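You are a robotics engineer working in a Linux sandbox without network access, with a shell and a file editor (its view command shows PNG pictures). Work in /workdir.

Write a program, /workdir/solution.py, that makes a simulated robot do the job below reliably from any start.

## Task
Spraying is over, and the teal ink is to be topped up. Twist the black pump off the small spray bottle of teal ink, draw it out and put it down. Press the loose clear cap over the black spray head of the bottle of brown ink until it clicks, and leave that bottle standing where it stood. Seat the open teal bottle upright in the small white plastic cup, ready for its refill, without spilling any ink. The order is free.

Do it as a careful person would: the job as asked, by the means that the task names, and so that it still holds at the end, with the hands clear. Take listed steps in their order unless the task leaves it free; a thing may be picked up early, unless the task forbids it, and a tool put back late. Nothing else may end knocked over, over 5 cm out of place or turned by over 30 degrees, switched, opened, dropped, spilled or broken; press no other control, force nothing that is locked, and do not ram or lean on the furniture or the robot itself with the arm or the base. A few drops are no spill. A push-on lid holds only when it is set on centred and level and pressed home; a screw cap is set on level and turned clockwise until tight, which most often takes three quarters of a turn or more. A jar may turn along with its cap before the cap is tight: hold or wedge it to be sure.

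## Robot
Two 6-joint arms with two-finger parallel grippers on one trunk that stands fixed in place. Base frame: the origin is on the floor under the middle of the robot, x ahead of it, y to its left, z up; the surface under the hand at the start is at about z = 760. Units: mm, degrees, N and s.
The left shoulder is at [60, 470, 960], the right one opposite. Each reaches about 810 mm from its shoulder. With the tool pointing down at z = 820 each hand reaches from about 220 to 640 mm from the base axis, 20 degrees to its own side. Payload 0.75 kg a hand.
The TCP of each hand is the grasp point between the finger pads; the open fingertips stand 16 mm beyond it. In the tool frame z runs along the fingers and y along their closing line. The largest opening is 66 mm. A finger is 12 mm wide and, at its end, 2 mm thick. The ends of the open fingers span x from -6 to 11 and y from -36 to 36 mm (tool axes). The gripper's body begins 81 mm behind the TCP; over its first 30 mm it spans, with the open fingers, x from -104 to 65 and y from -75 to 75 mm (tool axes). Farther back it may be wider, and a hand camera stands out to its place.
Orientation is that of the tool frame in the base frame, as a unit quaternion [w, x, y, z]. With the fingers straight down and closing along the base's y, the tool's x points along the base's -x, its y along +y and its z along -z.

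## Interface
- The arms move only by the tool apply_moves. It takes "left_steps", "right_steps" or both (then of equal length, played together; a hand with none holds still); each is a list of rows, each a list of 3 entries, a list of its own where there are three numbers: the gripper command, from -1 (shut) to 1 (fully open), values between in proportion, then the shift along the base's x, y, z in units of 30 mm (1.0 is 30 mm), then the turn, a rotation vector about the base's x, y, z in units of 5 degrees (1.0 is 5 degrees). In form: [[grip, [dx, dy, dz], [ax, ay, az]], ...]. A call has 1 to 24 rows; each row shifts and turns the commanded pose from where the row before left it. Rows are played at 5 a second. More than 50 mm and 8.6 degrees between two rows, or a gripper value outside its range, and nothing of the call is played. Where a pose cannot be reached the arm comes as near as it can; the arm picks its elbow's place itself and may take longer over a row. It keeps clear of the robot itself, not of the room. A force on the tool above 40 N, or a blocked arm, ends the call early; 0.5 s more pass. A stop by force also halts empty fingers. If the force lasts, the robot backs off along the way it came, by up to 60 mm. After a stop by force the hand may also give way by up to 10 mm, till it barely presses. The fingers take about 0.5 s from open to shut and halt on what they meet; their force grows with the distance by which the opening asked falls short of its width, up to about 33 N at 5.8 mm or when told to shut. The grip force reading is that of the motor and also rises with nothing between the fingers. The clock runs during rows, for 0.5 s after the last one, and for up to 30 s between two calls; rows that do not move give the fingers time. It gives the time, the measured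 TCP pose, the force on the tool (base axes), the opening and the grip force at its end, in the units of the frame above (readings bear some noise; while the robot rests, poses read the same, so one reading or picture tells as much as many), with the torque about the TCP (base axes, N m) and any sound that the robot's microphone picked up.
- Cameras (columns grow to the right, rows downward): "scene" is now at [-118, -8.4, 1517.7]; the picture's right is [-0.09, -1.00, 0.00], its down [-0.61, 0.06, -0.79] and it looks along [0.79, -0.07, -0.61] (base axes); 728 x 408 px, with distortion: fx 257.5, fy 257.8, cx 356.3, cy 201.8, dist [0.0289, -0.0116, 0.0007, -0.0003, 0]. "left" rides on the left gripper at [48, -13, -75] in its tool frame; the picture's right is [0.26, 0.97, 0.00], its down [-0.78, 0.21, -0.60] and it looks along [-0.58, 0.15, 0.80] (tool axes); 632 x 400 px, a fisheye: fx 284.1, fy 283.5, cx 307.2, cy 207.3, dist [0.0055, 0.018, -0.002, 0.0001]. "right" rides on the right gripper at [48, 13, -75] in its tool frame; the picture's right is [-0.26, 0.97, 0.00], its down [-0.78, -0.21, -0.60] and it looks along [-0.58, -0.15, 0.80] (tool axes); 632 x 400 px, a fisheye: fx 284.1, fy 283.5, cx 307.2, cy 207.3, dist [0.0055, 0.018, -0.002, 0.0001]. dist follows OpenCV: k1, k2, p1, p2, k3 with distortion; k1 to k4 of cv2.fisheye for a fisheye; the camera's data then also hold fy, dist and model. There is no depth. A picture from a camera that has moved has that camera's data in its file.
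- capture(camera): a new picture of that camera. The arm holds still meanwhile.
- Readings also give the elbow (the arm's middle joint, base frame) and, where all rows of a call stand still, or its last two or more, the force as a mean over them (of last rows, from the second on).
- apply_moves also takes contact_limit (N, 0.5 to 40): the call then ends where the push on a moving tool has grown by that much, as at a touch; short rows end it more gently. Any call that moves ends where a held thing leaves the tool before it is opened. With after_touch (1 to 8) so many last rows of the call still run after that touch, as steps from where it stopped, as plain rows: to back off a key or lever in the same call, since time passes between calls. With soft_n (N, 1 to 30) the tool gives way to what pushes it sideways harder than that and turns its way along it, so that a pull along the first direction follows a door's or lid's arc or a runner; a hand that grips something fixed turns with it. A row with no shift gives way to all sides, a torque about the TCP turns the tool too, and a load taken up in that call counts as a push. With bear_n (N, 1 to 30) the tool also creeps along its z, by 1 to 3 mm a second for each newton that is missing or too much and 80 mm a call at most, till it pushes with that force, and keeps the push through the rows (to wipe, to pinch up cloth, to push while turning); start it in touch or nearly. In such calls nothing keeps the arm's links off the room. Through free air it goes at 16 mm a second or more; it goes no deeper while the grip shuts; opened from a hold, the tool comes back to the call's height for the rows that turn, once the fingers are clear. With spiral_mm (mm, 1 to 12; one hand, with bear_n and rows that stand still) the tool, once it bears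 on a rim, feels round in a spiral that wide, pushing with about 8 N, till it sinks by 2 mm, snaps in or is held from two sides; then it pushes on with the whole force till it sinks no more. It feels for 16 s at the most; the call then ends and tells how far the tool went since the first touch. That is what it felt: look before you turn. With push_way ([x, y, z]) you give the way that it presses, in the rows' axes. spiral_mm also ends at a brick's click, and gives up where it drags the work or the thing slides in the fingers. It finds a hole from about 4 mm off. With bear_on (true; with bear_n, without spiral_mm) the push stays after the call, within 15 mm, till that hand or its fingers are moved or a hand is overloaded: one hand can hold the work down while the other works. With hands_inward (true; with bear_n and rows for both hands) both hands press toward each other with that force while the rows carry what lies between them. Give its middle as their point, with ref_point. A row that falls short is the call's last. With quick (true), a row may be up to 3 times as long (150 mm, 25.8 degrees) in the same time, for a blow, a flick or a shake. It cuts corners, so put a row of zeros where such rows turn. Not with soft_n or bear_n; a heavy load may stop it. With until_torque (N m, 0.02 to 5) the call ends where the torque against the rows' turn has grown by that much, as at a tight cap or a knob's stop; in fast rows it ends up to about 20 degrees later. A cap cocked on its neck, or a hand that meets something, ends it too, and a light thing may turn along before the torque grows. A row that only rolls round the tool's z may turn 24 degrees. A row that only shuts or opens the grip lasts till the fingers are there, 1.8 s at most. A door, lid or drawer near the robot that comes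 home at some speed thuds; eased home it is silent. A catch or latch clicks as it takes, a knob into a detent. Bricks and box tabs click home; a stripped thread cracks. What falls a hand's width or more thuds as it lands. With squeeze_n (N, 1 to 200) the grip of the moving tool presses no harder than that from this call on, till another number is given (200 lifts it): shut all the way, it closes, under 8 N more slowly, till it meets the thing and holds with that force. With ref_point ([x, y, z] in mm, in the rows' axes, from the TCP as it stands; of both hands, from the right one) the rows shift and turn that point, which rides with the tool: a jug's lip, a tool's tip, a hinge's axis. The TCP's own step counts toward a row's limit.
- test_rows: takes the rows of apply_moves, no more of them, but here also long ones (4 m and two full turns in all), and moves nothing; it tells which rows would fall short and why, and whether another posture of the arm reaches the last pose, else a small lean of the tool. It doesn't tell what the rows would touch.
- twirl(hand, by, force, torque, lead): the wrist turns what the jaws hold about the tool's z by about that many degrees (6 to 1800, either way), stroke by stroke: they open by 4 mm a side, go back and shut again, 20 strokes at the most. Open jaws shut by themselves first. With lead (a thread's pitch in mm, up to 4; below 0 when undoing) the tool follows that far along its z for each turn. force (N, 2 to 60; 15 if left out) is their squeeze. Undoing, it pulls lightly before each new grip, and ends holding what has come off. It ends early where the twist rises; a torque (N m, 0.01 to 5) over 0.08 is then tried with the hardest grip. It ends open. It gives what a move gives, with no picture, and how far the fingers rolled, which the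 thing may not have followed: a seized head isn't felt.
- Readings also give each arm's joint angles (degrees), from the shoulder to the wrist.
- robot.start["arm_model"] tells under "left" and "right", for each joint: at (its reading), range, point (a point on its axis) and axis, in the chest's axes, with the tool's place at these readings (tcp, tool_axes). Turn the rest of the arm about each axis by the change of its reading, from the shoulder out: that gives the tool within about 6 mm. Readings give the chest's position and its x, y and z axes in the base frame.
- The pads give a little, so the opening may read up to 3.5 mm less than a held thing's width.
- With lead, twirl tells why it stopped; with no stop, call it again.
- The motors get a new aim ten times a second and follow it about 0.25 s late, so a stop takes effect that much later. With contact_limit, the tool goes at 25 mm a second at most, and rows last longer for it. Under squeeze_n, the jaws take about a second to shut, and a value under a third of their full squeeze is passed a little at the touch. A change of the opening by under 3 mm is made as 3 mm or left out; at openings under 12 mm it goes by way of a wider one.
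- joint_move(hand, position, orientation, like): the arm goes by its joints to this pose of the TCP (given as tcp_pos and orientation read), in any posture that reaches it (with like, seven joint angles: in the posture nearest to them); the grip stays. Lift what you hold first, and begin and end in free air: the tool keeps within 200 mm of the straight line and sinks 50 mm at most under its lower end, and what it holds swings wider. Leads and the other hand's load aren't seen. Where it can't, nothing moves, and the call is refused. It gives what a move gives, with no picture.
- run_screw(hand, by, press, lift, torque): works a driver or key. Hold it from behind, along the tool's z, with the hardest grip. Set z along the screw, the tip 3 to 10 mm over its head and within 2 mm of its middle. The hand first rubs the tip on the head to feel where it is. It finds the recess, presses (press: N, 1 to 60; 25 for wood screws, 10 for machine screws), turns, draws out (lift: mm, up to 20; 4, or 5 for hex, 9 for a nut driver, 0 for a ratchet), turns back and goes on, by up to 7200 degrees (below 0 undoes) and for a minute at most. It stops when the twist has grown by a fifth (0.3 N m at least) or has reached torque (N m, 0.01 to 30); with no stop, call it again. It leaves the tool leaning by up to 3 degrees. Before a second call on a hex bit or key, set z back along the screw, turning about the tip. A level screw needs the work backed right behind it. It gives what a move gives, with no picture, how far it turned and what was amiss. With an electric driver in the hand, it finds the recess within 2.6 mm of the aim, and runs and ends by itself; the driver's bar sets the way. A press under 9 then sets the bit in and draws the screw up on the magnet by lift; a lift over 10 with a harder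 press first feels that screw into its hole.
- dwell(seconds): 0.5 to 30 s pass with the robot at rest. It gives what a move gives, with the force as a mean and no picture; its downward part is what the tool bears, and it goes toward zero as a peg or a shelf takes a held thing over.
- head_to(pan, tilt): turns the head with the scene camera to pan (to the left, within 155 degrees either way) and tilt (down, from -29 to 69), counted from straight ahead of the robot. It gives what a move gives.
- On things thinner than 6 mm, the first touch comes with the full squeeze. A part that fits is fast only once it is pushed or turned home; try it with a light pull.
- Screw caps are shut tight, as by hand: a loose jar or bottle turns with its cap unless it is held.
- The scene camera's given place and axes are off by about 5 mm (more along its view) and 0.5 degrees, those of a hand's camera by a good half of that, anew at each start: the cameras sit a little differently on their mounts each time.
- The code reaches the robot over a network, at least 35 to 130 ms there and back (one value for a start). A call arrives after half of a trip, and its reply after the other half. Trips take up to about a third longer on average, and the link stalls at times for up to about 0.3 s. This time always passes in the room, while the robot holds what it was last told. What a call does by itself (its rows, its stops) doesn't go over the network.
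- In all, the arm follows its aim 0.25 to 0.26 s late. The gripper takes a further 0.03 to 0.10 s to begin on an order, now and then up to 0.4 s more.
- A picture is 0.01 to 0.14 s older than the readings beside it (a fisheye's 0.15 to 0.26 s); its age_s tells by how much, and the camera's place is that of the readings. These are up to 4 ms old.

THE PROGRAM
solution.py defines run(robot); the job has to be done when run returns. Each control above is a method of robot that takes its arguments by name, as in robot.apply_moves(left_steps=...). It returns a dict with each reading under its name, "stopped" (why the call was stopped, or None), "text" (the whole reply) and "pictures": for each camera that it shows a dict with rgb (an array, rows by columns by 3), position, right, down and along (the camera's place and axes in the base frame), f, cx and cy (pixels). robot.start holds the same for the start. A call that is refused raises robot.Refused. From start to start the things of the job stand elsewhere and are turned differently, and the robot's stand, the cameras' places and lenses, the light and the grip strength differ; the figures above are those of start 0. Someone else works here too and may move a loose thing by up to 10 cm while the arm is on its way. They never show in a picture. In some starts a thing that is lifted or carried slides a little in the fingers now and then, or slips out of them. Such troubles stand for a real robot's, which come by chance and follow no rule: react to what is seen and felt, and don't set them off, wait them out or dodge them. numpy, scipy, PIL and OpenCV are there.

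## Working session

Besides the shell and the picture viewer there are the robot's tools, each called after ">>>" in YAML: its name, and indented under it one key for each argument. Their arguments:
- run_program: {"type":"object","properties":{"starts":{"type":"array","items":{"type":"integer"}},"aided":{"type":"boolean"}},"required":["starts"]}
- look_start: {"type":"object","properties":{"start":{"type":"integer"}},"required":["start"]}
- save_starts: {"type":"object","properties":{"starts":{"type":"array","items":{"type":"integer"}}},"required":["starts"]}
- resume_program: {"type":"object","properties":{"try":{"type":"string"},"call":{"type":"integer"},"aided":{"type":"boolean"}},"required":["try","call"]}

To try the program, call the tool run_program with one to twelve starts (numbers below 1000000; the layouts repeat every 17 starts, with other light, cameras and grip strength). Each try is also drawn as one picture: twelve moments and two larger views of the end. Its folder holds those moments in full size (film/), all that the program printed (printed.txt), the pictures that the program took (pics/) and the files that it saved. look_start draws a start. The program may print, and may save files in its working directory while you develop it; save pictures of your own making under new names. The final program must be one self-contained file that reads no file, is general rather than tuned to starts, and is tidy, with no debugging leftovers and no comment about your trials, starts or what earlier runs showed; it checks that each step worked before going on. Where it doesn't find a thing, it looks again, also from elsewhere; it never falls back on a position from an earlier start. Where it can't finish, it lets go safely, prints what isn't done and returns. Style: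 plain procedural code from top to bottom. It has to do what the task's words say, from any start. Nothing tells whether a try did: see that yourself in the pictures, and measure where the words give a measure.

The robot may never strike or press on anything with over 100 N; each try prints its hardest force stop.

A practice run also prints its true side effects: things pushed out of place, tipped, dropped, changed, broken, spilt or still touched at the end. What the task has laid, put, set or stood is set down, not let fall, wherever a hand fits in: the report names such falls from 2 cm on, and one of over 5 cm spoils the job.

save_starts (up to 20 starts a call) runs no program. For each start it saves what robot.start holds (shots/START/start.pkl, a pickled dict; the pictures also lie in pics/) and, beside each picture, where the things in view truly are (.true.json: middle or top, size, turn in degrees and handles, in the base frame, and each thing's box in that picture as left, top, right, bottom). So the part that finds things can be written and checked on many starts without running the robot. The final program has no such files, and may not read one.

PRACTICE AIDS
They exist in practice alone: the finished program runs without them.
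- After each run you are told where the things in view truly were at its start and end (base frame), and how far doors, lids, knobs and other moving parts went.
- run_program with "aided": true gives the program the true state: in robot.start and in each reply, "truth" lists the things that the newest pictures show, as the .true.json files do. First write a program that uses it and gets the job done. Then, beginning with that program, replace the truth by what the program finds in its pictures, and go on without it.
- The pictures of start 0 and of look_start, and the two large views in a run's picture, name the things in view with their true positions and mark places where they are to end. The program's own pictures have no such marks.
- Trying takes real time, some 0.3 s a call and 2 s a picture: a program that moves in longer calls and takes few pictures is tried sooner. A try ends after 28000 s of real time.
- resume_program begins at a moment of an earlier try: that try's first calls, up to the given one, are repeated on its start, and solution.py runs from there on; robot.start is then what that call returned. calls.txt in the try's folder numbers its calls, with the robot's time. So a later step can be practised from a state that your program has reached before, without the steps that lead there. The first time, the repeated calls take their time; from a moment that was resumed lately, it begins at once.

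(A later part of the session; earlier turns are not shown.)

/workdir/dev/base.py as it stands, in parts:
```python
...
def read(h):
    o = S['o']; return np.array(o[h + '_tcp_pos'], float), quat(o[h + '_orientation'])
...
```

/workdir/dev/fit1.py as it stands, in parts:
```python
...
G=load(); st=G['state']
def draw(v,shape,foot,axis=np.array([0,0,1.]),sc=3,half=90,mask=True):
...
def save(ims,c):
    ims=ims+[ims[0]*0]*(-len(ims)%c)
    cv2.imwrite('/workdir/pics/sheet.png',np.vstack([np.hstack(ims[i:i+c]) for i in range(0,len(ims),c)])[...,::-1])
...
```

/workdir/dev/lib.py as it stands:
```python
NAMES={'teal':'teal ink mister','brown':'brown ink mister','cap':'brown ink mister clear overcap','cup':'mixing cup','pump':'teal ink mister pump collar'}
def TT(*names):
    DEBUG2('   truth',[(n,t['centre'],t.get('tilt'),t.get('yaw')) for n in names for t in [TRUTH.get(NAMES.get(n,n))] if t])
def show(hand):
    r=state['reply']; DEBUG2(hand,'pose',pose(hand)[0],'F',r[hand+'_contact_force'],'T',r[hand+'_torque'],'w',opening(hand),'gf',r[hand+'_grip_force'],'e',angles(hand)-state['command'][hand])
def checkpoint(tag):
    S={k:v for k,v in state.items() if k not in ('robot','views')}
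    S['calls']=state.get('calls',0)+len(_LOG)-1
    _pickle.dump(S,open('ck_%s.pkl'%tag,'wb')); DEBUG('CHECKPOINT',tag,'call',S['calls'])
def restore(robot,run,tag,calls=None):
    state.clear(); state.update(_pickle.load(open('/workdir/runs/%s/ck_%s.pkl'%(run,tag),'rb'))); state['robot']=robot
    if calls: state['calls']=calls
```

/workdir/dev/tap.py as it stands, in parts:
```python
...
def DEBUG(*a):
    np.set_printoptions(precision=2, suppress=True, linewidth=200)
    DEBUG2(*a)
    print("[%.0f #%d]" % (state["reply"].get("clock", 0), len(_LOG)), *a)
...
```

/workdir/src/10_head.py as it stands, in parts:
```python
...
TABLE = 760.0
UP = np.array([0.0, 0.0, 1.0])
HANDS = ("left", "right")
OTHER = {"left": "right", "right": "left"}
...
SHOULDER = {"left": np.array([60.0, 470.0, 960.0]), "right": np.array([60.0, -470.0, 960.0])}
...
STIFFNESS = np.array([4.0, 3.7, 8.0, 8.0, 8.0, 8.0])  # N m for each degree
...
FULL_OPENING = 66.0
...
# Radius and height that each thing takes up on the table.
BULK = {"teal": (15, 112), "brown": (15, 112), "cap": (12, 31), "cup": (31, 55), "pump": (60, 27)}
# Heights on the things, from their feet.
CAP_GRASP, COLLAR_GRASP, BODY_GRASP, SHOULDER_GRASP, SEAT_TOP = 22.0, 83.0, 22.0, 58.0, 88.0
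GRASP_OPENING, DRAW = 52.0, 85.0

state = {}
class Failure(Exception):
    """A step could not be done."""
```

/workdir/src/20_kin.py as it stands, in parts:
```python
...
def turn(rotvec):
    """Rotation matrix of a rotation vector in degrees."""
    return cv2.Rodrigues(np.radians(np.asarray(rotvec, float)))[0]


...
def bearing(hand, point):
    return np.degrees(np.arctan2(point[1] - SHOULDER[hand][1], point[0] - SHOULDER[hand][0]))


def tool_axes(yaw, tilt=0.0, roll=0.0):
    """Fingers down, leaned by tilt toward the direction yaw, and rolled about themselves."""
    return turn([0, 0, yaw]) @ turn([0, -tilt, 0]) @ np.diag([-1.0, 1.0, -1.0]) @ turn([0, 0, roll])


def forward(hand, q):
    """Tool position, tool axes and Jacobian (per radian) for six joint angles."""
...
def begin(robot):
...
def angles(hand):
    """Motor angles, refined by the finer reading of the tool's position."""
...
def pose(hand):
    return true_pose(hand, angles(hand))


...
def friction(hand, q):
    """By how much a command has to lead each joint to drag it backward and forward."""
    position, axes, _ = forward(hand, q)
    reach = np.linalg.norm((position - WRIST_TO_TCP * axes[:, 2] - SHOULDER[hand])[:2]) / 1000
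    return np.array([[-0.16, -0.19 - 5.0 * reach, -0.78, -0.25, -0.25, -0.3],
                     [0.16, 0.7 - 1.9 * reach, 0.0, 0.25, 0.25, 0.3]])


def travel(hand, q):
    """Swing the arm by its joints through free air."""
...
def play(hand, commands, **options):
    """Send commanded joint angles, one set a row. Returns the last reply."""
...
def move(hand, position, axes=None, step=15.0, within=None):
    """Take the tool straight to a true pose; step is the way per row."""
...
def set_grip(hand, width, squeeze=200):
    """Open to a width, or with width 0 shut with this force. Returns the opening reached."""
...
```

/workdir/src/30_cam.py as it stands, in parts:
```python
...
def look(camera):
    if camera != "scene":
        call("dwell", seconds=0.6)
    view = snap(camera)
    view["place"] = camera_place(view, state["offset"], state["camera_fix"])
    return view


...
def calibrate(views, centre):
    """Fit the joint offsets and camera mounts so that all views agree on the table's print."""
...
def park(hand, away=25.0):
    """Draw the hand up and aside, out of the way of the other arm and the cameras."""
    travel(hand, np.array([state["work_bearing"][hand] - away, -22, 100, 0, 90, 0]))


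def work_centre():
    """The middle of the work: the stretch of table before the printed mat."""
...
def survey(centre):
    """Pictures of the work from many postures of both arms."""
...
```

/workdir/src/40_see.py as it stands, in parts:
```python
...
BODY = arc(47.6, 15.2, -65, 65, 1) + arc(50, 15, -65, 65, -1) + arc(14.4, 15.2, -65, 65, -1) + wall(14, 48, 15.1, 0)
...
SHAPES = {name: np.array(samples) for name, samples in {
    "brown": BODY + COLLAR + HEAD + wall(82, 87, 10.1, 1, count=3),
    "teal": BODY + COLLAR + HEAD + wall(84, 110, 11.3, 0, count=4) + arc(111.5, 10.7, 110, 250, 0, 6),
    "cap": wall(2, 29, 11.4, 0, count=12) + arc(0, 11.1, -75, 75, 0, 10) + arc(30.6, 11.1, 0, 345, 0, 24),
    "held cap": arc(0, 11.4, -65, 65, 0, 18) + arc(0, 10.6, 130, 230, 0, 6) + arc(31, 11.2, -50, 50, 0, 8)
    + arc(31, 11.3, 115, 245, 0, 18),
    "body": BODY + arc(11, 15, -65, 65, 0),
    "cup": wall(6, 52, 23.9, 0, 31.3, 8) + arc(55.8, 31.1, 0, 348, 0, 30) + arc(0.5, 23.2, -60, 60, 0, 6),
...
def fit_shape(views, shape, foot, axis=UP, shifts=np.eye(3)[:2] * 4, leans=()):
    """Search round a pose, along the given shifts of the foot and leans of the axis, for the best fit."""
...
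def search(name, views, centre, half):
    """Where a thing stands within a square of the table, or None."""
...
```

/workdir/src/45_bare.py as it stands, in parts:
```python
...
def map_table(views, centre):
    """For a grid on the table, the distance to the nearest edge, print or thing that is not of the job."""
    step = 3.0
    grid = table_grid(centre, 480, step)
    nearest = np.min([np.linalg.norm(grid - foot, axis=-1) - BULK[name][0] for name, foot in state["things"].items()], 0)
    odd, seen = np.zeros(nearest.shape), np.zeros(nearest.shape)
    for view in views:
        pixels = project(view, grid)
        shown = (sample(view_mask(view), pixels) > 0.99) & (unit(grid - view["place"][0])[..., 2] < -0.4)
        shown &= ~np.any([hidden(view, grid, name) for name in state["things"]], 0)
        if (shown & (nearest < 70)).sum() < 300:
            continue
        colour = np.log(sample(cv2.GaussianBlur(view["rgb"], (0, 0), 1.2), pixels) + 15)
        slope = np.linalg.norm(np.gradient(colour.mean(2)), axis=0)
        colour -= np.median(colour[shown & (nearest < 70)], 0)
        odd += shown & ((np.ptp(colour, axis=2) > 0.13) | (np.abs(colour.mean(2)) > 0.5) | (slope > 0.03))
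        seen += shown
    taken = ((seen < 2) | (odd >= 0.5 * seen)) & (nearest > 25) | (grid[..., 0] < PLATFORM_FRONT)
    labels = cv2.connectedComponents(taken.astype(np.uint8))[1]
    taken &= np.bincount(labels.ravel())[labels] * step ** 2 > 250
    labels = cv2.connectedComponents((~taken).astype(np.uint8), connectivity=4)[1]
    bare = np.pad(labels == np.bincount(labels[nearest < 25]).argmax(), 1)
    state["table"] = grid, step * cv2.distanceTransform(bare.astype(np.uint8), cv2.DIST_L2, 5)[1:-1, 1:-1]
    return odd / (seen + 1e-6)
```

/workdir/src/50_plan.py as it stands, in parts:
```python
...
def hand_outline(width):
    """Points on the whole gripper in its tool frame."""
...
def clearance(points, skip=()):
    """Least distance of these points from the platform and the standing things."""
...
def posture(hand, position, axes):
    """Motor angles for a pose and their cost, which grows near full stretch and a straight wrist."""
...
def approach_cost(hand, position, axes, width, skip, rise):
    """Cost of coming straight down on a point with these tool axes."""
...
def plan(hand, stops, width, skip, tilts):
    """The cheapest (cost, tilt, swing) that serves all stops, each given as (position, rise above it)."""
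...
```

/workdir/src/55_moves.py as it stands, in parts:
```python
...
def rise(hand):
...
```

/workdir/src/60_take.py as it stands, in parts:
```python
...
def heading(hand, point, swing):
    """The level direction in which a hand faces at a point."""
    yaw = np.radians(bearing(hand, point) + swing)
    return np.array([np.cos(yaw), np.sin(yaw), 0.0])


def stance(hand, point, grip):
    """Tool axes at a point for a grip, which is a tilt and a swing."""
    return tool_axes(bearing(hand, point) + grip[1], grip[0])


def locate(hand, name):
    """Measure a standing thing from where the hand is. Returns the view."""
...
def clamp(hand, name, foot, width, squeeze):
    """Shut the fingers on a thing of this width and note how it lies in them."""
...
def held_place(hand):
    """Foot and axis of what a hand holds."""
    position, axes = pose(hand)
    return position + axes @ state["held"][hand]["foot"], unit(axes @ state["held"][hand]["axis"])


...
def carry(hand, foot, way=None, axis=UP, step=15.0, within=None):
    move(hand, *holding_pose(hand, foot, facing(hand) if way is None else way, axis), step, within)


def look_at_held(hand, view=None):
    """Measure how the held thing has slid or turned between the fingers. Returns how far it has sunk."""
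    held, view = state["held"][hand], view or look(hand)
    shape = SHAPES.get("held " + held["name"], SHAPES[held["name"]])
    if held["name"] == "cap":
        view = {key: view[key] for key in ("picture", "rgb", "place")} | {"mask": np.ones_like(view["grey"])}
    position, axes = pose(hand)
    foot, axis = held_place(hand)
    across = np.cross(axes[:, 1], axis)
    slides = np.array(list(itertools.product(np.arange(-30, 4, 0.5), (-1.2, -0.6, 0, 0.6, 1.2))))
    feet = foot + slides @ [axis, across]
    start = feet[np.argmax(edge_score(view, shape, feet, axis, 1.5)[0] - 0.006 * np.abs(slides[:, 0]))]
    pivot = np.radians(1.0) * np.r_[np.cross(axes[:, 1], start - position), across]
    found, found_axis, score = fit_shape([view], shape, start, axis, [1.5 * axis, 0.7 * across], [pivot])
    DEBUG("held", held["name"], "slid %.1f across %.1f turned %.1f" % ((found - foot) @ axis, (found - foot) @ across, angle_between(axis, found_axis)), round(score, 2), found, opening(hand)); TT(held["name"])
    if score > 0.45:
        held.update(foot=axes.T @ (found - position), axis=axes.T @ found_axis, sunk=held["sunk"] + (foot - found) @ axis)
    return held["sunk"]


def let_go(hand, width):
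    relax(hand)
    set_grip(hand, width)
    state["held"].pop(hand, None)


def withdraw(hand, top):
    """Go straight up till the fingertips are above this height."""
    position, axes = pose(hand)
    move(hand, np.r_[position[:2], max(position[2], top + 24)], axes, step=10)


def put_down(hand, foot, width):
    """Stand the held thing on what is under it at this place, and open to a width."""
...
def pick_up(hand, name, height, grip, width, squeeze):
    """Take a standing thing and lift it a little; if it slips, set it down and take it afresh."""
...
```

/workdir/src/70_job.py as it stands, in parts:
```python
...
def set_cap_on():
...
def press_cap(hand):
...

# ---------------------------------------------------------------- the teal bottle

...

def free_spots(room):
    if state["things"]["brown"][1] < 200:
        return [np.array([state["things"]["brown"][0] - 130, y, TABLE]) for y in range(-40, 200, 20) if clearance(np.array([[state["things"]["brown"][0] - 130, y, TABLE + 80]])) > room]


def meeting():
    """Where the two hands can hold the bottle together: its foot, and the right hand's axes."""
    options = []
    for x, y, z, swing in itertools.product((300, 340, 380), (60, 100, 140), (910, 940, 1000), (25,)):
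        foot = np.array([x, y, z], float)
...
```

View /workdir/pics/sheet.png

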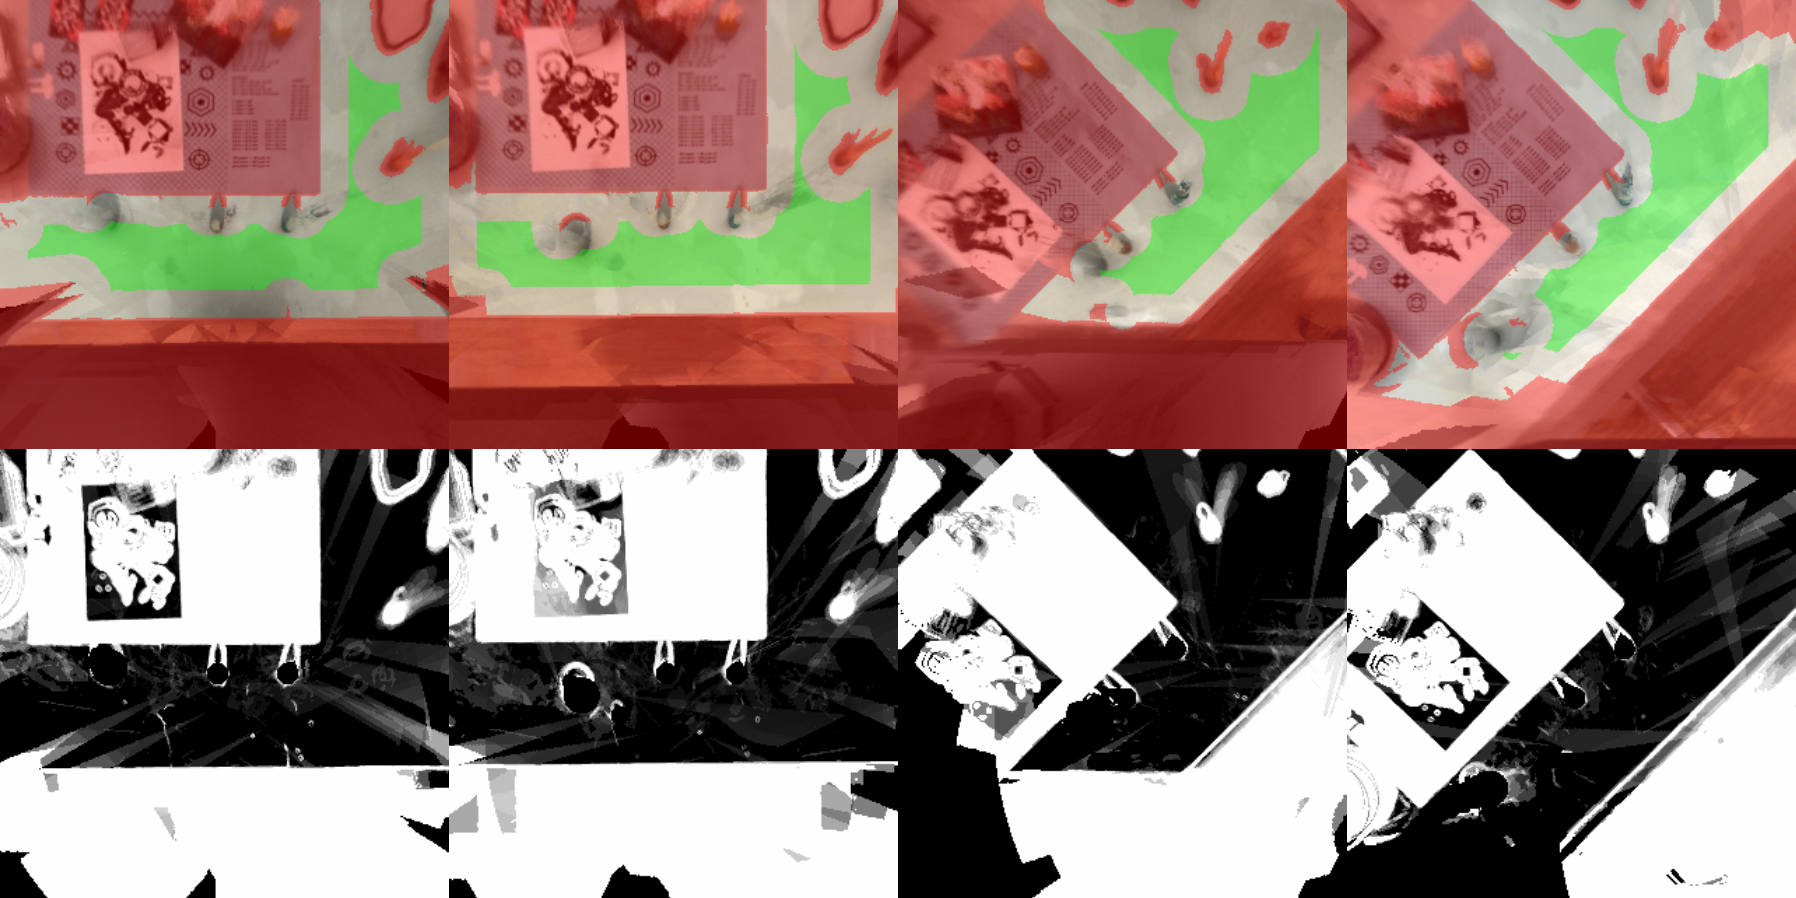

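```bash
cd /workdir; grep -n "held\|truth" runs/019_start0/fine.txt | cut -c1-220; cat > dev/held1.py <<'EOF'
from fit1 import *
L,views,truth=restore(G,'/workdir/runs/019_start0'); ims=[]
for v in views:
    print(v['i'],v['camera'],v['opening'])
    if v['opening']<30 and v['camera']=='left' or v['opening']<30 and v['i']<40:
        ims.append(cv2.resize(np.clip(255*(v['rgb']/255)**.6+(1-G['view_mask'](v))[...,None]*[0,0,40],0,255).astype(np.uint8)[:,120:500],None,fx=1.6,fy=1.6))
save(ims[:6],3)
EOF
cd dev; python3 held1.py
```

```text
5:[167 #10]    truth [('teal', [420.0, -150.0, 797.0], 0, -90.0)]
9:[172 #14]    truth [('teal', [420.0, -150.0, 797.0], 0, -90.0)]
12:[178 #19] held teal slid -2.2 across 1.0 turned 0.0 0.54 [ 420.45 -147.71  771.33] 26.2
13:[178 #19]    truth [('teal', [422.0, -149.0, 811.0], 1, -90.0)]
16:[186 #25] held teal slid 3.0 across -0.4 turned 1.0 0.77 [285.01 -20.96 786.87] 26.2
17:[186 #25]    truth [('teal', [288.0, -21.0, 821.0], 1, -69.0)]
23:[196 #34]    truth [('teal', [289.0, -20.0, 797.0], 0, -69.0)]
27:[207 #43]    truth [('teal', [289.0, -20.0, 797.0], 0, -69.0)]
31:[211 #47]    truth [('teal', [289.0, -20.0, 797.0], 0, -69.0)]
34:[217 #52] held teal slid 0.9 across -0.4 turned 0.4 0.95 [284.86 -18.23 772.22] 25.2
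35:[217 #52]    truth [('teal', [289.0, -20.0, 809.0], 0, -69.0)]
40:[227 #58] held teal slid -0.2 across 0.4 turned 0.1 0.75 [302.22 139.3  939.83] 25.2
41:[227 #58]    truth [('teal', [307.0, 138.0, 977.0], 1, -58.0)]
56:[250 #79]    truth [('teal', [307.0, 139.0, 977.0], 1, -57.0), ('pump', [307.0, 139.0, 986.0], 1, -58.0)]
61:[301 #82]    truth [('teal', [306.0, 138.0, 976.0], 1, -56.0), ('pump', [306.0, 138.0, 988.0], 1, -177.0)]
9 right 52.0
13 right 52.0
18 right 26.2
24 right 26.2
33 right 52.2
42 left 51.9
46 left 51.9
51 left 25.2
57 left 25.2
63 right 66.0
67 right 66.0
75 right 66.0
78 left 25.2
81 right 25.2
```

View /workdir/pics/sheet.png

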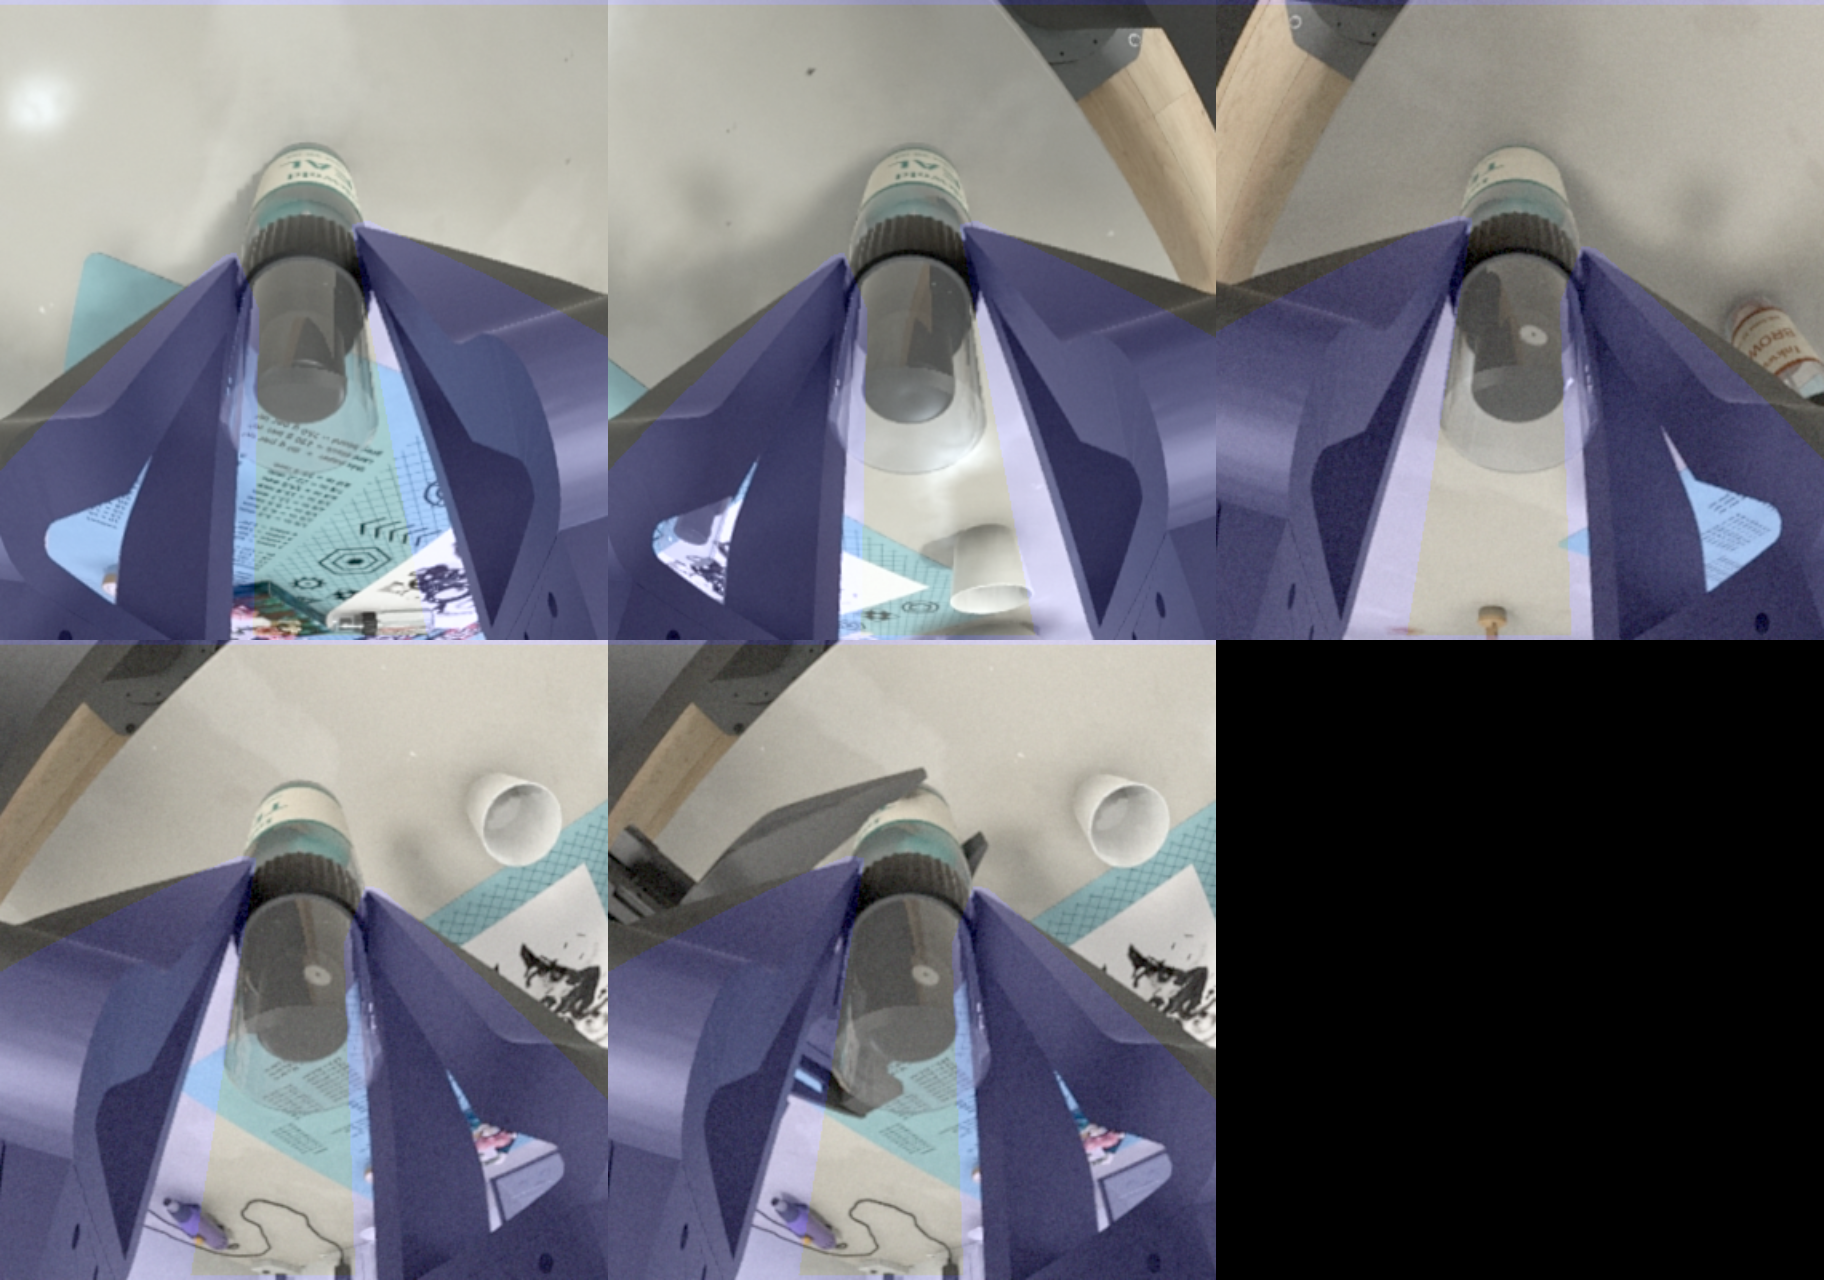

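```bash
cd /workdir; cat > dev/held2.py <<'EOF'
from fit1 import *
arc,wall=G['arc'],G['wall']
S=np.array(arc(47.6,15.2,-50,50,1,7)+arc(14.4,15.2,-50,50,-1,7)+arc(65.3,13.4,-50,50,1,11)+arc(81,12,-50,50,-1,11)+arc(104.5,6.8,100,260,-1,11)+arc(111.5,10.9,130,230,0,7))
L,views,truth=restore(G,'/workdir/runs/019_start0'); ims=[]
for v in views:
    if v['i'] in (18,24,51,57,78):
        p,A=G['true_pose'](v['camera'],v['q']); ax=-A[:,2]; foot=p-83*ax; ac=np.cross(A[:,1],ax)
        pivot=np.radians(1.0)*np.r_[np.cross(A[:,1],foot-p),ac]
        f,a,s=G['fit_shape']([v],S,foot,ax,[1.5*ax,0.7*ac,0.4*A[:,1]],[pivot])
        t=v['truth']['teal ink mister']
        print(v['i'],A.T@(f-p),A.T@a,s,'truth foot z',t['centre'][2]-37,f)
        ims.append(draw(v,S,f,a,sc=2.6,half=115,mask=False))
save(ims[:6],3)
EOF
cd dev; python3 held2.py
```

```text
18 [-0.46 -0.47 83.59] [ 0.01  0.   -1.  ] 1.4191666951205686 truth foot z 774.0 [ 420.41 -148.39  772.38]
24 [ 0.04 -0.4  82.9 ] [ 0.01  0.   -1.  ] 1.5985030819822308 truth foot z 784.0 [285.12 -21.63 785.6 ]
51 [-0.17 -0.12 81.58] [ 0.  0. -1.] 1.8197978198610611 truth foot z 772.0 [285.05 -18.93 772.05]
57 [-0.27 -0.24 81.91] [ 0.  0. -1.] 1.6905573845018271 truth foot z 940.0 [302.26 138.85 939.58]
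78 [-0.55 -0.24 82.  ] [ 0.  0. -1.] 1.28465240300061 truth foot z 940.0 [301.61 139.23 939.59]
```

View /workdir/pics/sheet.png

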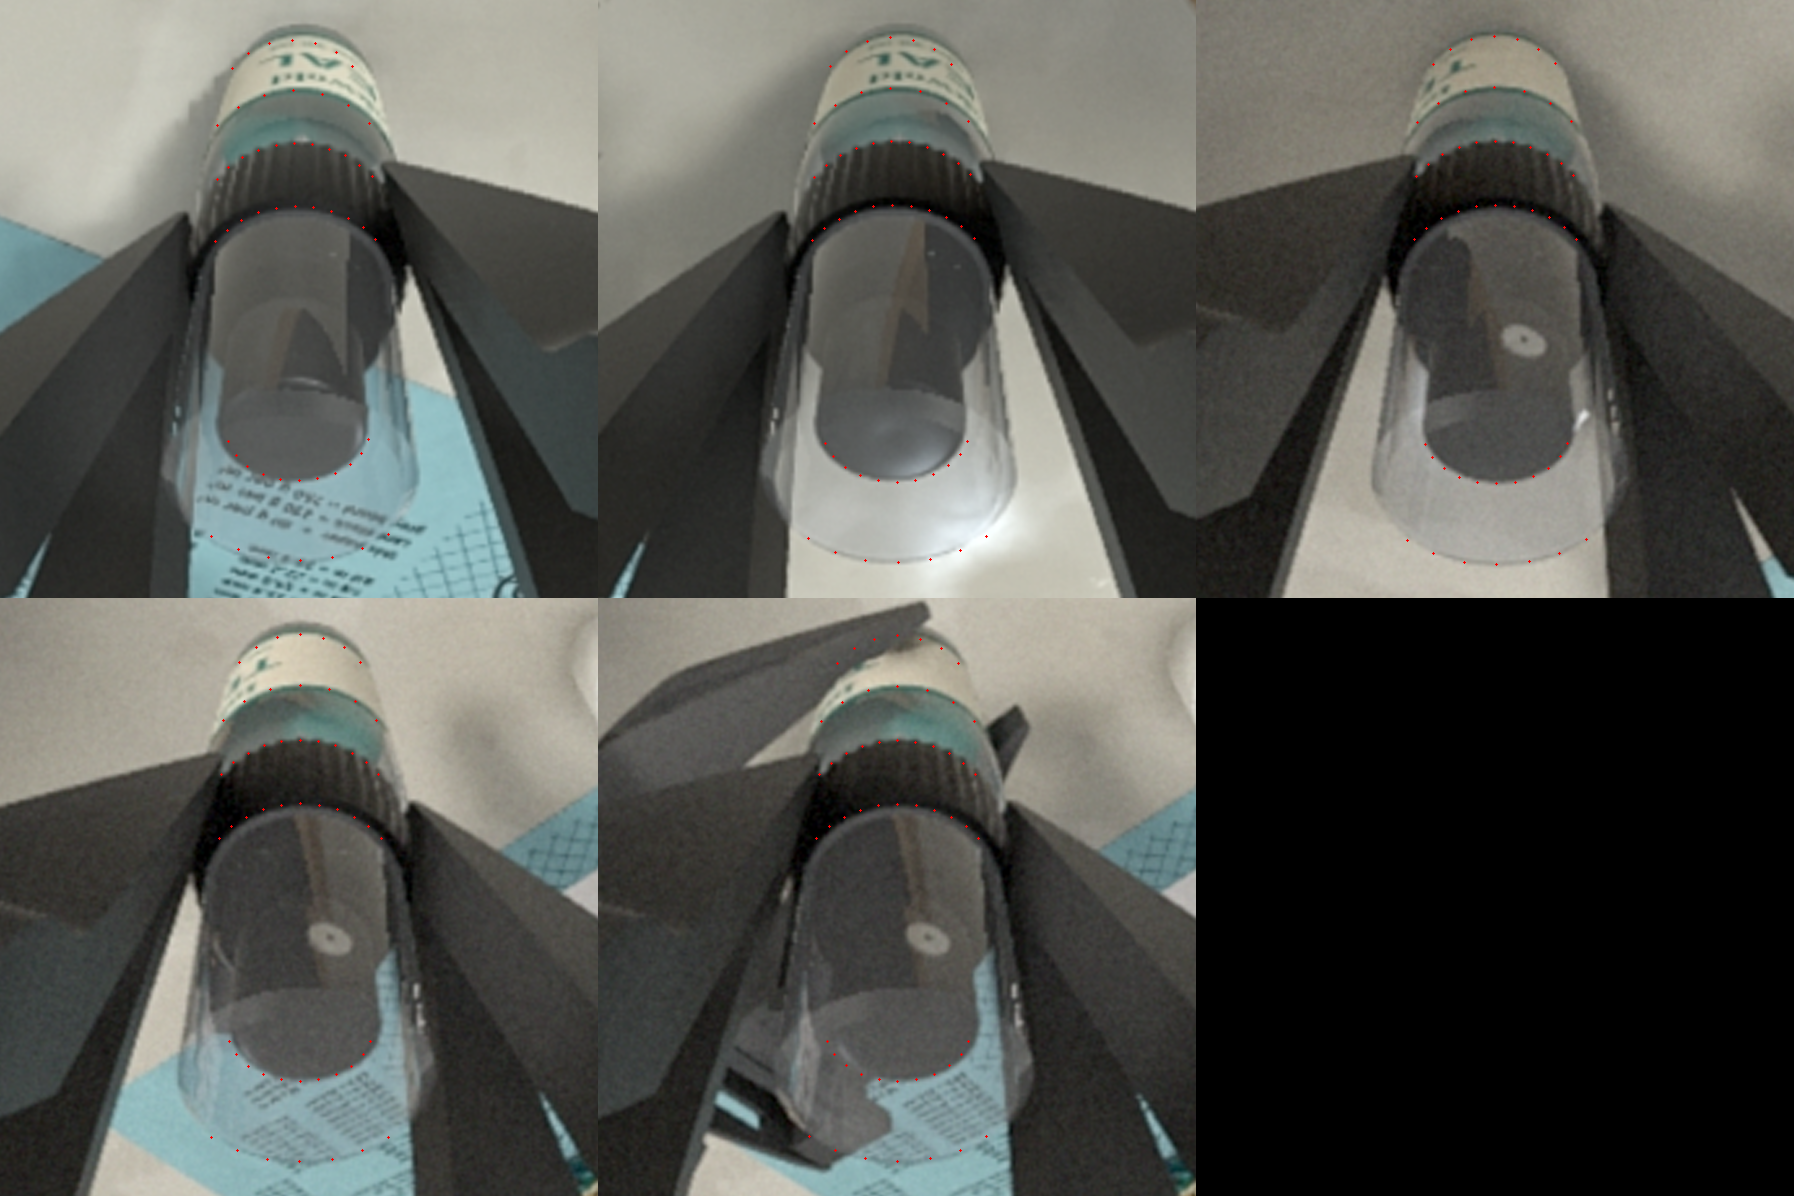

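```bash
cd /workdir; python3 - <<'EOF'
import re
p='src/40_see.py'; s=open(p).read()
s=s.replace('''    "body": BODY''','''    "held teal": arc(14.4, 15.2, -50, 50, -1, 7) + arc(47.6, 15.2, -50, 50, 1, 7) + arc(65.3, 13.4, -50, 50, 1, 11)
    + arc(81, 12, -50, 50, -1, 11) + arc(104.5, 6.8, 100, 260, -1, 11) + arc(111.5, 10.9, 130, 230, 0, 7),
    "body": BODY''')
open(p,'w').write(s)
p='src/45_bare.py'; s=open(p).read()
s=s.replace('''    return odd / (seen + 1e-6)
''','''

def free_spots(room):
    """Points of the bare table with this much room round them, each with the room that it has."""
    spots, rooms = (values[::7, ::7] for values in state["table"])
    for name, foot in state["things"].items():
        rooms = np.minimum(rooms, np.linalg.norm(spots - foot, axis=-1) - BULK[name][0])
    return list(zip(spots[rooms >= room], rooms[rooms >= room]))
''')
open(p,'w').write(s)
p='src/10_head.py'; s=open(p).read()
s=s.replace('''"cup": (31, 55), "pump": (60, 27)}''','''"cup": (31, 55), "pump": (60, 27),
        "body": (15, 77)}''')
s=s.replace("GRASP_OPENING, DRAW = 52.0, 85.0","GRASP_OPENING, DRAW, CUP_FLOOR = 52.0, 95.0, 4.0")
open(p,'w').write(s)
p='src/70_job.py'; s=open(p).read()
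s=s[:s.index('# ---------------------------------------------------------------- the teal bottle')]
open(p,'w').write(s)
EOF
cat > src/80_teal.py <<'EOF'
# ---------------------------------------------------------------- the teal bottle

def upright_cost(foot):
    """Cost of the left hand taking the teal bottle by its collar with the fingers straight down."""
    return plan("left", [(foot + COLLAR_GRASP * UP, 60)], GRASP_OPENING, ("teal",), [0])


def bring_near():
    """Stand the teal bottle where the left hand can take it from straight above."""
    foot = state["things"]["teal"]
    spots = [(np.linalg.norm(spot - foot) / 20 + max(0, 80 - room) / 3, tuple(spot)) for spot, room in free_spots(35)
             if 300 < np.linalg.norm((spot - SHOULDER["left"])[:2]) < 545]
    options = []
    for cost, spot in sorted(spots)[:12]:
        spot = np.array(spot)
        cost += 2 * upright_cost(spot)[0]
        for hand in HANDS:
            stops = [(foot + COLLAR_GRASP * UP, 30), (spot + COLLAR_GRASP * UP, 30)]
            extra, *grip = plan(hand, stops, GRASP_OPENING, ("teal",), range(0, 51, 10))
            options.append((cost + extra, len(options), hand, grip, spot))
    cost, _, hand, grip, spot = min(options)
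    DEBUG("relay", cost, hand, grip, spot)
    clear_away(OTHER[hand])
    pick_up(hand, "teal", COLLAR_GRASP, grip, 27, 20)
    foot = held_place(hand)[0]
    lift = 25 if clearance(np.linspace(foot, spot, 20)) > 35 else 130
    carry(hand, np.r_[foot[:2], TABLE + lift])
    carry(hand, spot + lift * UP, heading(hand, spot, grip[1]))
    look_at_held(hand)
    put_down(hand, spot, GRASP_OPENING)
    state["things"]["teal"] = spot
    withdraw(hand, TABLE + 112)
    locate(hand, "teal")


def meeting():
    """Where the two hands can hold the bottle together: its foot, and the right hand's axes."""
    options = []
    for foot in itertools.product((300, 340, 380), (60, 100, 140), (910, 940, 1000)):
        foot = np.array(foot, float)
        axes = tool_axes(bearing("right", foot) + 25, 90, 180)
        cost = sum(posture("left", foot + (COLLAR_GRASP + rise) * UP, stance("left", foot, (0, 0)))[1] for rise in (0, DRAW))
        for back in (0, 70):
            point = foot + BODY_GRASP * UP - back * axes[:, 2]
            cost += posture("right", point, axes)[1] + max(0, 30 - clearance(point + hand_outline(FULL_OPENING) @ axes.T)) ** 2 / 8
        options.append((cost, len(options), foot, axes))
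    DEBUG("meeting", min(options)[:3])
    return min(options)[2:]


def hold_between():
    """Lift the teal bottle by its collar with the left hand and take its body with the right."""
    clear_away("right")
    cost, *grip = upright_cost(state["things"]["teal"])
    pick_up("left", "teal", COLLAR_GRASP, grip, 27, 20)
    foot, axes = meeting()
    carry("left", held_place("left")[0] + 125 * UP)
    carry("left", foot, heading("left", foot, 0), within=1.5)
    look_at_held("left")
    foot, axis = held_place("left")
    set_grip("right", FULL_OPENING)
    travel("right", posture("right", foot + (BODY_GRASP + 60) * UP - 110 * axes[:, 2], axes)[0])
    views = []
    for back, spread in ((70, 5), (35, 2), (0, 1)):
        move("right", foot + BODY_GRASP * axis - back * axes[:, 2], axes, step=12, within=2.0 if back else 0.8)
        views.append(look("right"))
        old = foot
        foot, axis, score = fit_shape(views[-2:], SHAPES["body"], foot, axis, spread * np.eye(3), [np.radians(1.5) * np.r_[-30 * axes[:, 1], axes[:, 1]]])
        DEBUG("right sees", foot, foot - old, axis, score)
        axes = turn(np.degrees(np.cross(axes[:, 0], axis) @ axes[:, 2]) * axes[:, 2]) @ axes
    clamp("right", "body", foot, 28, 25)
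    look_at_held("right")
    state["gap"] = held_place("left")[0] + COLLAR_GRASP * held_place("left")[1] - held_place("right")[0] - COLLAR_GRASP * held_place("right")[1]
    DEBUG("gap", state["gap"])
    checkpoint("both")


def roll(hand, goal, pull=None):
    """Turn the last joint alone; with a pull, the hand draws upward with that force meanwhile."""
    q = angles(hand)
    back, ahead = friction(hand, q)
    command = q + (back + ahead) / 2
    if pull is not None:
        command[1] = q[1] + back[1]
        command += forward(hand, q)[2][2] / 1000 * pull / STIFFNESS
    play(hand, [np.r_[command[:5], angle] for angle in np.linspace(q[5], goal, int(abs(goal - q[5]) / 8) + 3)[1:]])


def twist_off():
    """Undo the collar stroke by stroke, till a light pull lifts it, and draw the pump out."""
    for stroke in range(6):
        let_go("left", 36)
        roll("left", -120)
        clamp("left", "pump", held_place("right")[0], 27, 25)
        apart = pose("left")[0][2] - pose("right")[0][2]
        roll("left", 120, 2)
        roll("left", 120, 6)
        risen = pose("left")[0][2] - pose("right")[0][2] - apart
        DEBUG("stroke", risen); TT("teal", "pump"); show("left"); show("right")
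        if risen > 8:
            break
    else:
        raise Failure("the pump does not come loose")
    position, axes = pose("left")
    move("left", position + (DRAW - risen) * UP, axes, step=6)
    look_at_held("right"); look("left"); TT("teal", "pump")
    checkpoint("drawn")


def right_hand_points():
    """Points on the right hand and the bottle in it."""
    position, axes = pose("right")
    foot, axis = held_place("right")
    return np.vstack([position + hand_outline(30) @ axes.T, foot + np.outer((0, 40, 77), axis)])


def lay_pump_down():
    """Lean the pump over, set the end of its tube on the table and lower the collar after it."""
    others, options = right_hand_points(), []
    for (spot, room), swing in itertools.product(free_spots(40), (0, 30, -30, 60, -60, 90, -90)):
        axes, way = stance("left", spot, (50, swing)), heading("left", spot, swing)
        point = spot - 25 * way + 21 * UP
        points = point + hand_outline(45) @ axes.T
        apart = np.linalg.norm((points[:, None] - others)[..., :2], axis=-1).min()
        if apart > 40 and bearing("left", points[-1]) > bearing("left", others[-1]):
            cost = max(0, 85 - room) / 2 + max(0, 90 - apart) / 3 + abs(swing) / 15 + np.linalg.norm(spot - others[-1]) / 50
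            options.append((cost, len(options), spot, point, axes))
    costs = [cost + approach_cost("left", point, axes, 45, (), 150) for cost, _, _, point, axes in sorted(options)[:150]]
    _, _, spot, point, axes = sorted(options)[np.argmin(costs)]
    DEBUG("pump spot", min(costs), np.argmin(costs), len(options), spot, axes[:, 2])
    position, upright = pose("left")
    aside = turn([0, 0, 20]) @ (position - SHOULDER["left"]) + SHOULDER["left"]
    move("left", aside, upright)
    travel("left", posture("left", point + 200 * UP, axes)[0])
    move("left", point + 45 * UP, axes)
    look("left"); TT("pump")
    set_grip("left", 0, 8)
    for height in (25, 12, 0):
        move("left", point + height * UP, axes, step=4); show("left")
        look("left"); TT("pump")
    let_go("left", 45)
    state["things"]["pump"] = spot
    look("left"); TT("pump")
    move("left", point + 200 * UP, axes)
    look("left"); TT("pump")
    checkpoint("laid")


def take_over():
    """Pass the open bottle from the right hand to the left, which takes it by its shoulder."""
    look_at_held("right")
    foot, axis = held_place("right")
    foot = foot + state["gap"]
    grasp = foot + SHOULDER_GRASP * axis
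    cost, *grip = plan("left", [(state["things"]["cup"] + (CUP_FLOOR + SHOULDER_GRASP) * UP, 90)], 38, ("cup",), range(0, 31, 5))
    DEBUG("cup grip", cost, grip)
    axes = turn(np.degrees(np.cross(UP, axis))) @ stance("left", grasp, (grip[0], 0))
    set_grip("left", GRASP_OPENING)
    aside = turn([0, 0, 20]) @ (grasp + 70 * UP - SHOULDER["left"]) + SHOULDER["left"]
    travel("left", posture("left", aside, turn([0, 0, 20]) @ axes)[0])
    move("left", grasp + 70 * UP, axes)
    look("left")
    move("left", grasp + 25 * UP, axes, step=8, within=1.5)
    look("left")
    move("left", grasp, axes, step=8, within=0.8)
    look("left"); look("right")
    clamp("left", "body", foot, 28, 20)
    look("left"); TT("teal")
    let_go("right", FULL_OPENING)
    position, axes = pose("right")
    move("right", position - 70 * axes[:, 2], axes, step=10)
    look("left"); look("right"); TT("teal")
    move("right", position - 150 * axes[:, 2] + 60 * UP, axes)
    park("right")
    checkpoint("passed")
    return grip


def seat_in_cup(grip):
    things = state["things"]
    way = heading("left", things["cup"], grip[1])
    carry("left", np.r_[things["cup"][:2], held_place("left")[0][2]], way)
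    carry("left", things["cup"] + 80 * UP, way, within=1.5)
    locate("left", "cup")
    carry("left", things["cup"] + 40 * UP, way, step=8, within=1.0)
    locate("left", "cup")
    put_down("left", things["cup"] + CUP_FLOOR * UP, 37)
    look("left"); TT("teal", "cup")
    withdraw("left", TABLE + 85)
    set_grip("left", FULL_OPENING)
    look("left"); TT("teal", "cup")
    clear_away("left")


def run(robot):
    begin(robot)
    centre, mat = work_centre()
    views = survey(centre)
    calibrate(views, (centre + mat) / 2)
    for name in ("brown", "teal", "cup", "cap"):
        state["things"][name] = search(name, views[1:], centre, 420)
    map_table(views[1:], centre)
    checkpoint("found")
    press_cap(set_cap_on())
    checkpoint("capped")
    if upright_cost(state["things"]["teal"])[0] > 12:
        bring_near()
    hold_between()
    twist_off()
    lay_pump_down()
    seat_in_cup(take_over())
EOF
cat >> src/55_moves.py <<'EOF'
def clear_away(hand):
    rise(hand)
    park(hand)


EOF
python3 - <<'EOF'
p='/workdir/src/60_take.py'; s=open(p).read()
s=s.replace('''    if held["name"] == "cap":
        view =''','''    if held["name"] != "body":
        view =''')
open(p,'w').write(s)
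EOF
tail -5 src/55_moves.py; ./build.sh dev/lib.py
```

```text
def clear_away(hand):
    rise(hand)
    park(hand)
```

>>> run_program:
  starts: [1]
  aided: true

```text
start 1: the program ran to its end; ended at 441 s after 352 calls; force stops 0; side effects: none; picture: runs/022_start1/film.png
truly, at the start (base frame, mm): teal ink mister middle [470.0, -100.0, 797.0], turned -90.0 degrees; brown ink mister pump collar middle [470.0, 50.0, 806.0], turned -90.0 degrees; mixing cup top [487.0, 138.0, 764.0], turned 95.0 degrees; brown ink mister spray head middle [470.0, 50.0, 859.0], slid to -0.0 (shut 0.0, open 5.0); brown ink mister clear overcap middle [380.0, 150.0, 775.0], turned -90.0 degrees; teal ink mister spray head middle [470.0, -100.0, 859.0], slid to -0.0 (shut 0.0, open 5.0); teal ink mister clear overcap middle [470.0, -100.0, 856.0], turned -90.0 degrees; teal ink mister pump collar middle [470.0, -100.0, 806.0], turned -90.0 degrees; mixing cup middle [487.0, 138.0, 788.0], turned 95.0 degrees; brown ink mister middle [470.0, 50.0, 797.0], turned -90.0 degrees
truly, at the end (base frame, mm): teal ink mister middle [491.0, 134.0, 801.0], turned -49.0 degrees; brown ink mister pump collar middle [469.0, 51.0, 806.0], turned -91.0 degrees; mixing cup top [487.0, 137.0, 764.0], turned 95.0 degrees; teal ink mister spray head middle [397.0, 255.0, 773.0], slid to -0.0 (shut 0.0, open 5.0); teal ink mister clear overcap middle [396.0, 253.0, 773.0], turned 128.0 degrees; teal ink mister pump collar middle [365.0, 214.0, 775.0], turned 128.0 degrees; brown ink mister spray head middle [469.0, 51.0, 859.0], slid to -0.0 (shut 0.0, open 5.0); brown ink mister clear overcap middle [469.0, 51.0, 856.0], turned -90.0 degrees; mixing cup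 middle [487.0, 137.0, 788.0], turned 95.0 degrees; felt wax dauber middle [600.0, -330.0, 793.0], turned -90.0 degrees
truly, parts that move: brown ink mister spray head slides from 0 (shut) to 5 (open) mm: -0 at the start, -0 to 0.4 on the way, -0 at the end; teal ink mister spray head slides from 0 (shut) to 5 (open) mm: -0 at the start, -0 to -0 on the way, -0 at the end
73.14  48.43 882.86] 24.1
[126 #105] locate brown [471.84  49.62 760.17] [ 0.06 -0.2   0.  ] 1.06
[126 #105] both [472.12  49.95 759.79]
[126 #105] held cap slid -0.7 across 1.7 turned 0.5 0.63 [473.38  48.18 872.2 ] 24.1
[138 #119] held cap slid 1.4 across -2.3 turned 0.5 1.03 [470.22  52.64 854.34] 24.0
[142 #122] sweep [-1.2  -0.04 -2.08]
[144 #125] sweep [ 0.44 -0.58 -1.67]
[146 #128] sweep [ 0.63 -1.76 -2.41]
[149 #131] sweep [ 2.16 -2.21 -2.23]
[162 #142]   TEXT apply_moves ['heard: snap']
[169 #148] CHECKPOINT capped call 147
[169 #148] relay 21.76903297588759 right [10, 0] [346.06  32.57 760.  ]
[182 #157] locate teal [470.79 -99.96 760.  ] [-0.27  0.47  0.  ] 1.28
[189 #163] locate teal [ 470.71 -100.3   760.  ] [-0.08 -0.34  0.  ] 1.4
[198 #172] held teal slid -0.6 across 0.3 turned 0.0 1.61 [ 469.46 -100.59  770.61] 26.2
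[207 #178] held teal slid 0.4 across -0.2 turned 0.0 1.82 [343.96  32.27 784.55] 26.2
[217 #187] locate teal [346.23  31.95 760.  ] [ 0.16 -0.63  0.  ] 1.23
[228 #196] locate teal [346.56  31.68 760.  ] [ 0.34 -0.27  0.  ] 0.83
[232 #200] locate teal [346.34  32.21 760.  ] [-0.22  0.53  0.  ] 1.32
[238 #205] held teal slid -0.2 across -0.2 turned 0.1 1.5 [346.51  33.62 770.42] 26.2
[238 #205] meeting (np.float64(34.66441180762875), 7, array([300., 140., 940.]))
[248 #211] held teal slid 0.1 across 0.0 turned 0.2 1.5 [299.72 138.7  939.11] 26.2
[257 #217] right sees [297.38 140.47 939.44] [-2.35  1.77  0.33] [0.03 0.01 1.  ] 1.641536367600878
[261 #221] right sees [297.35 140.29 939.43] [-0.03 -0.17 -0.02] [0.03 0.01 1.  ] 1.610897289426057
[269 #230] right sees [297.6  139.37 939.59] [ 0.26 -0.92  0.17] [0.02 0.01 1.  ] 1.5441485923543192
[273 #233] held body slid 1.6 across 1.5 turned 1.0 1.04 [297.96 137.94 941.28] 25.8
[273 #233] gap [-1.15  1.92 -0.5 ]
[273 #233] CHECKPOINT both call 232
[290 #240] stroke 2.1707633826799793
[309 #248] stroke 8.49479324026322
[316 #252] held body slid 0.2 across 0.4 turned 1.0 1.18 [297.39 137.82 941.6 ] 25.7
[318 #254] CHECKPOINT drawn call 253
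[318 #254] pump spot 11.600813105664301 135 1304 [367.06 221.57 760.  ] [-0.48 -0.6  -0.64]
[358 #282] CHECKPOINT laid call 281
[360 #284] held body slid -0.3 across -0.1 turned 0.6 1.22 [296.8  137.94 941.29] 25.7
[360 #284] cup grip 4.356274403223187 [5, 0]
[399 #315] CHECKPOINT passed call 314
[409 #321] locate cup [488.23 137.57 760.  ] [-0.83  0.99  0.  ] 1.93
[420 #333] locate cup [489.44 136.7  760.  ] [ 1.21 -0.87  0.  ] 1.41
cpu 30.593904841
```

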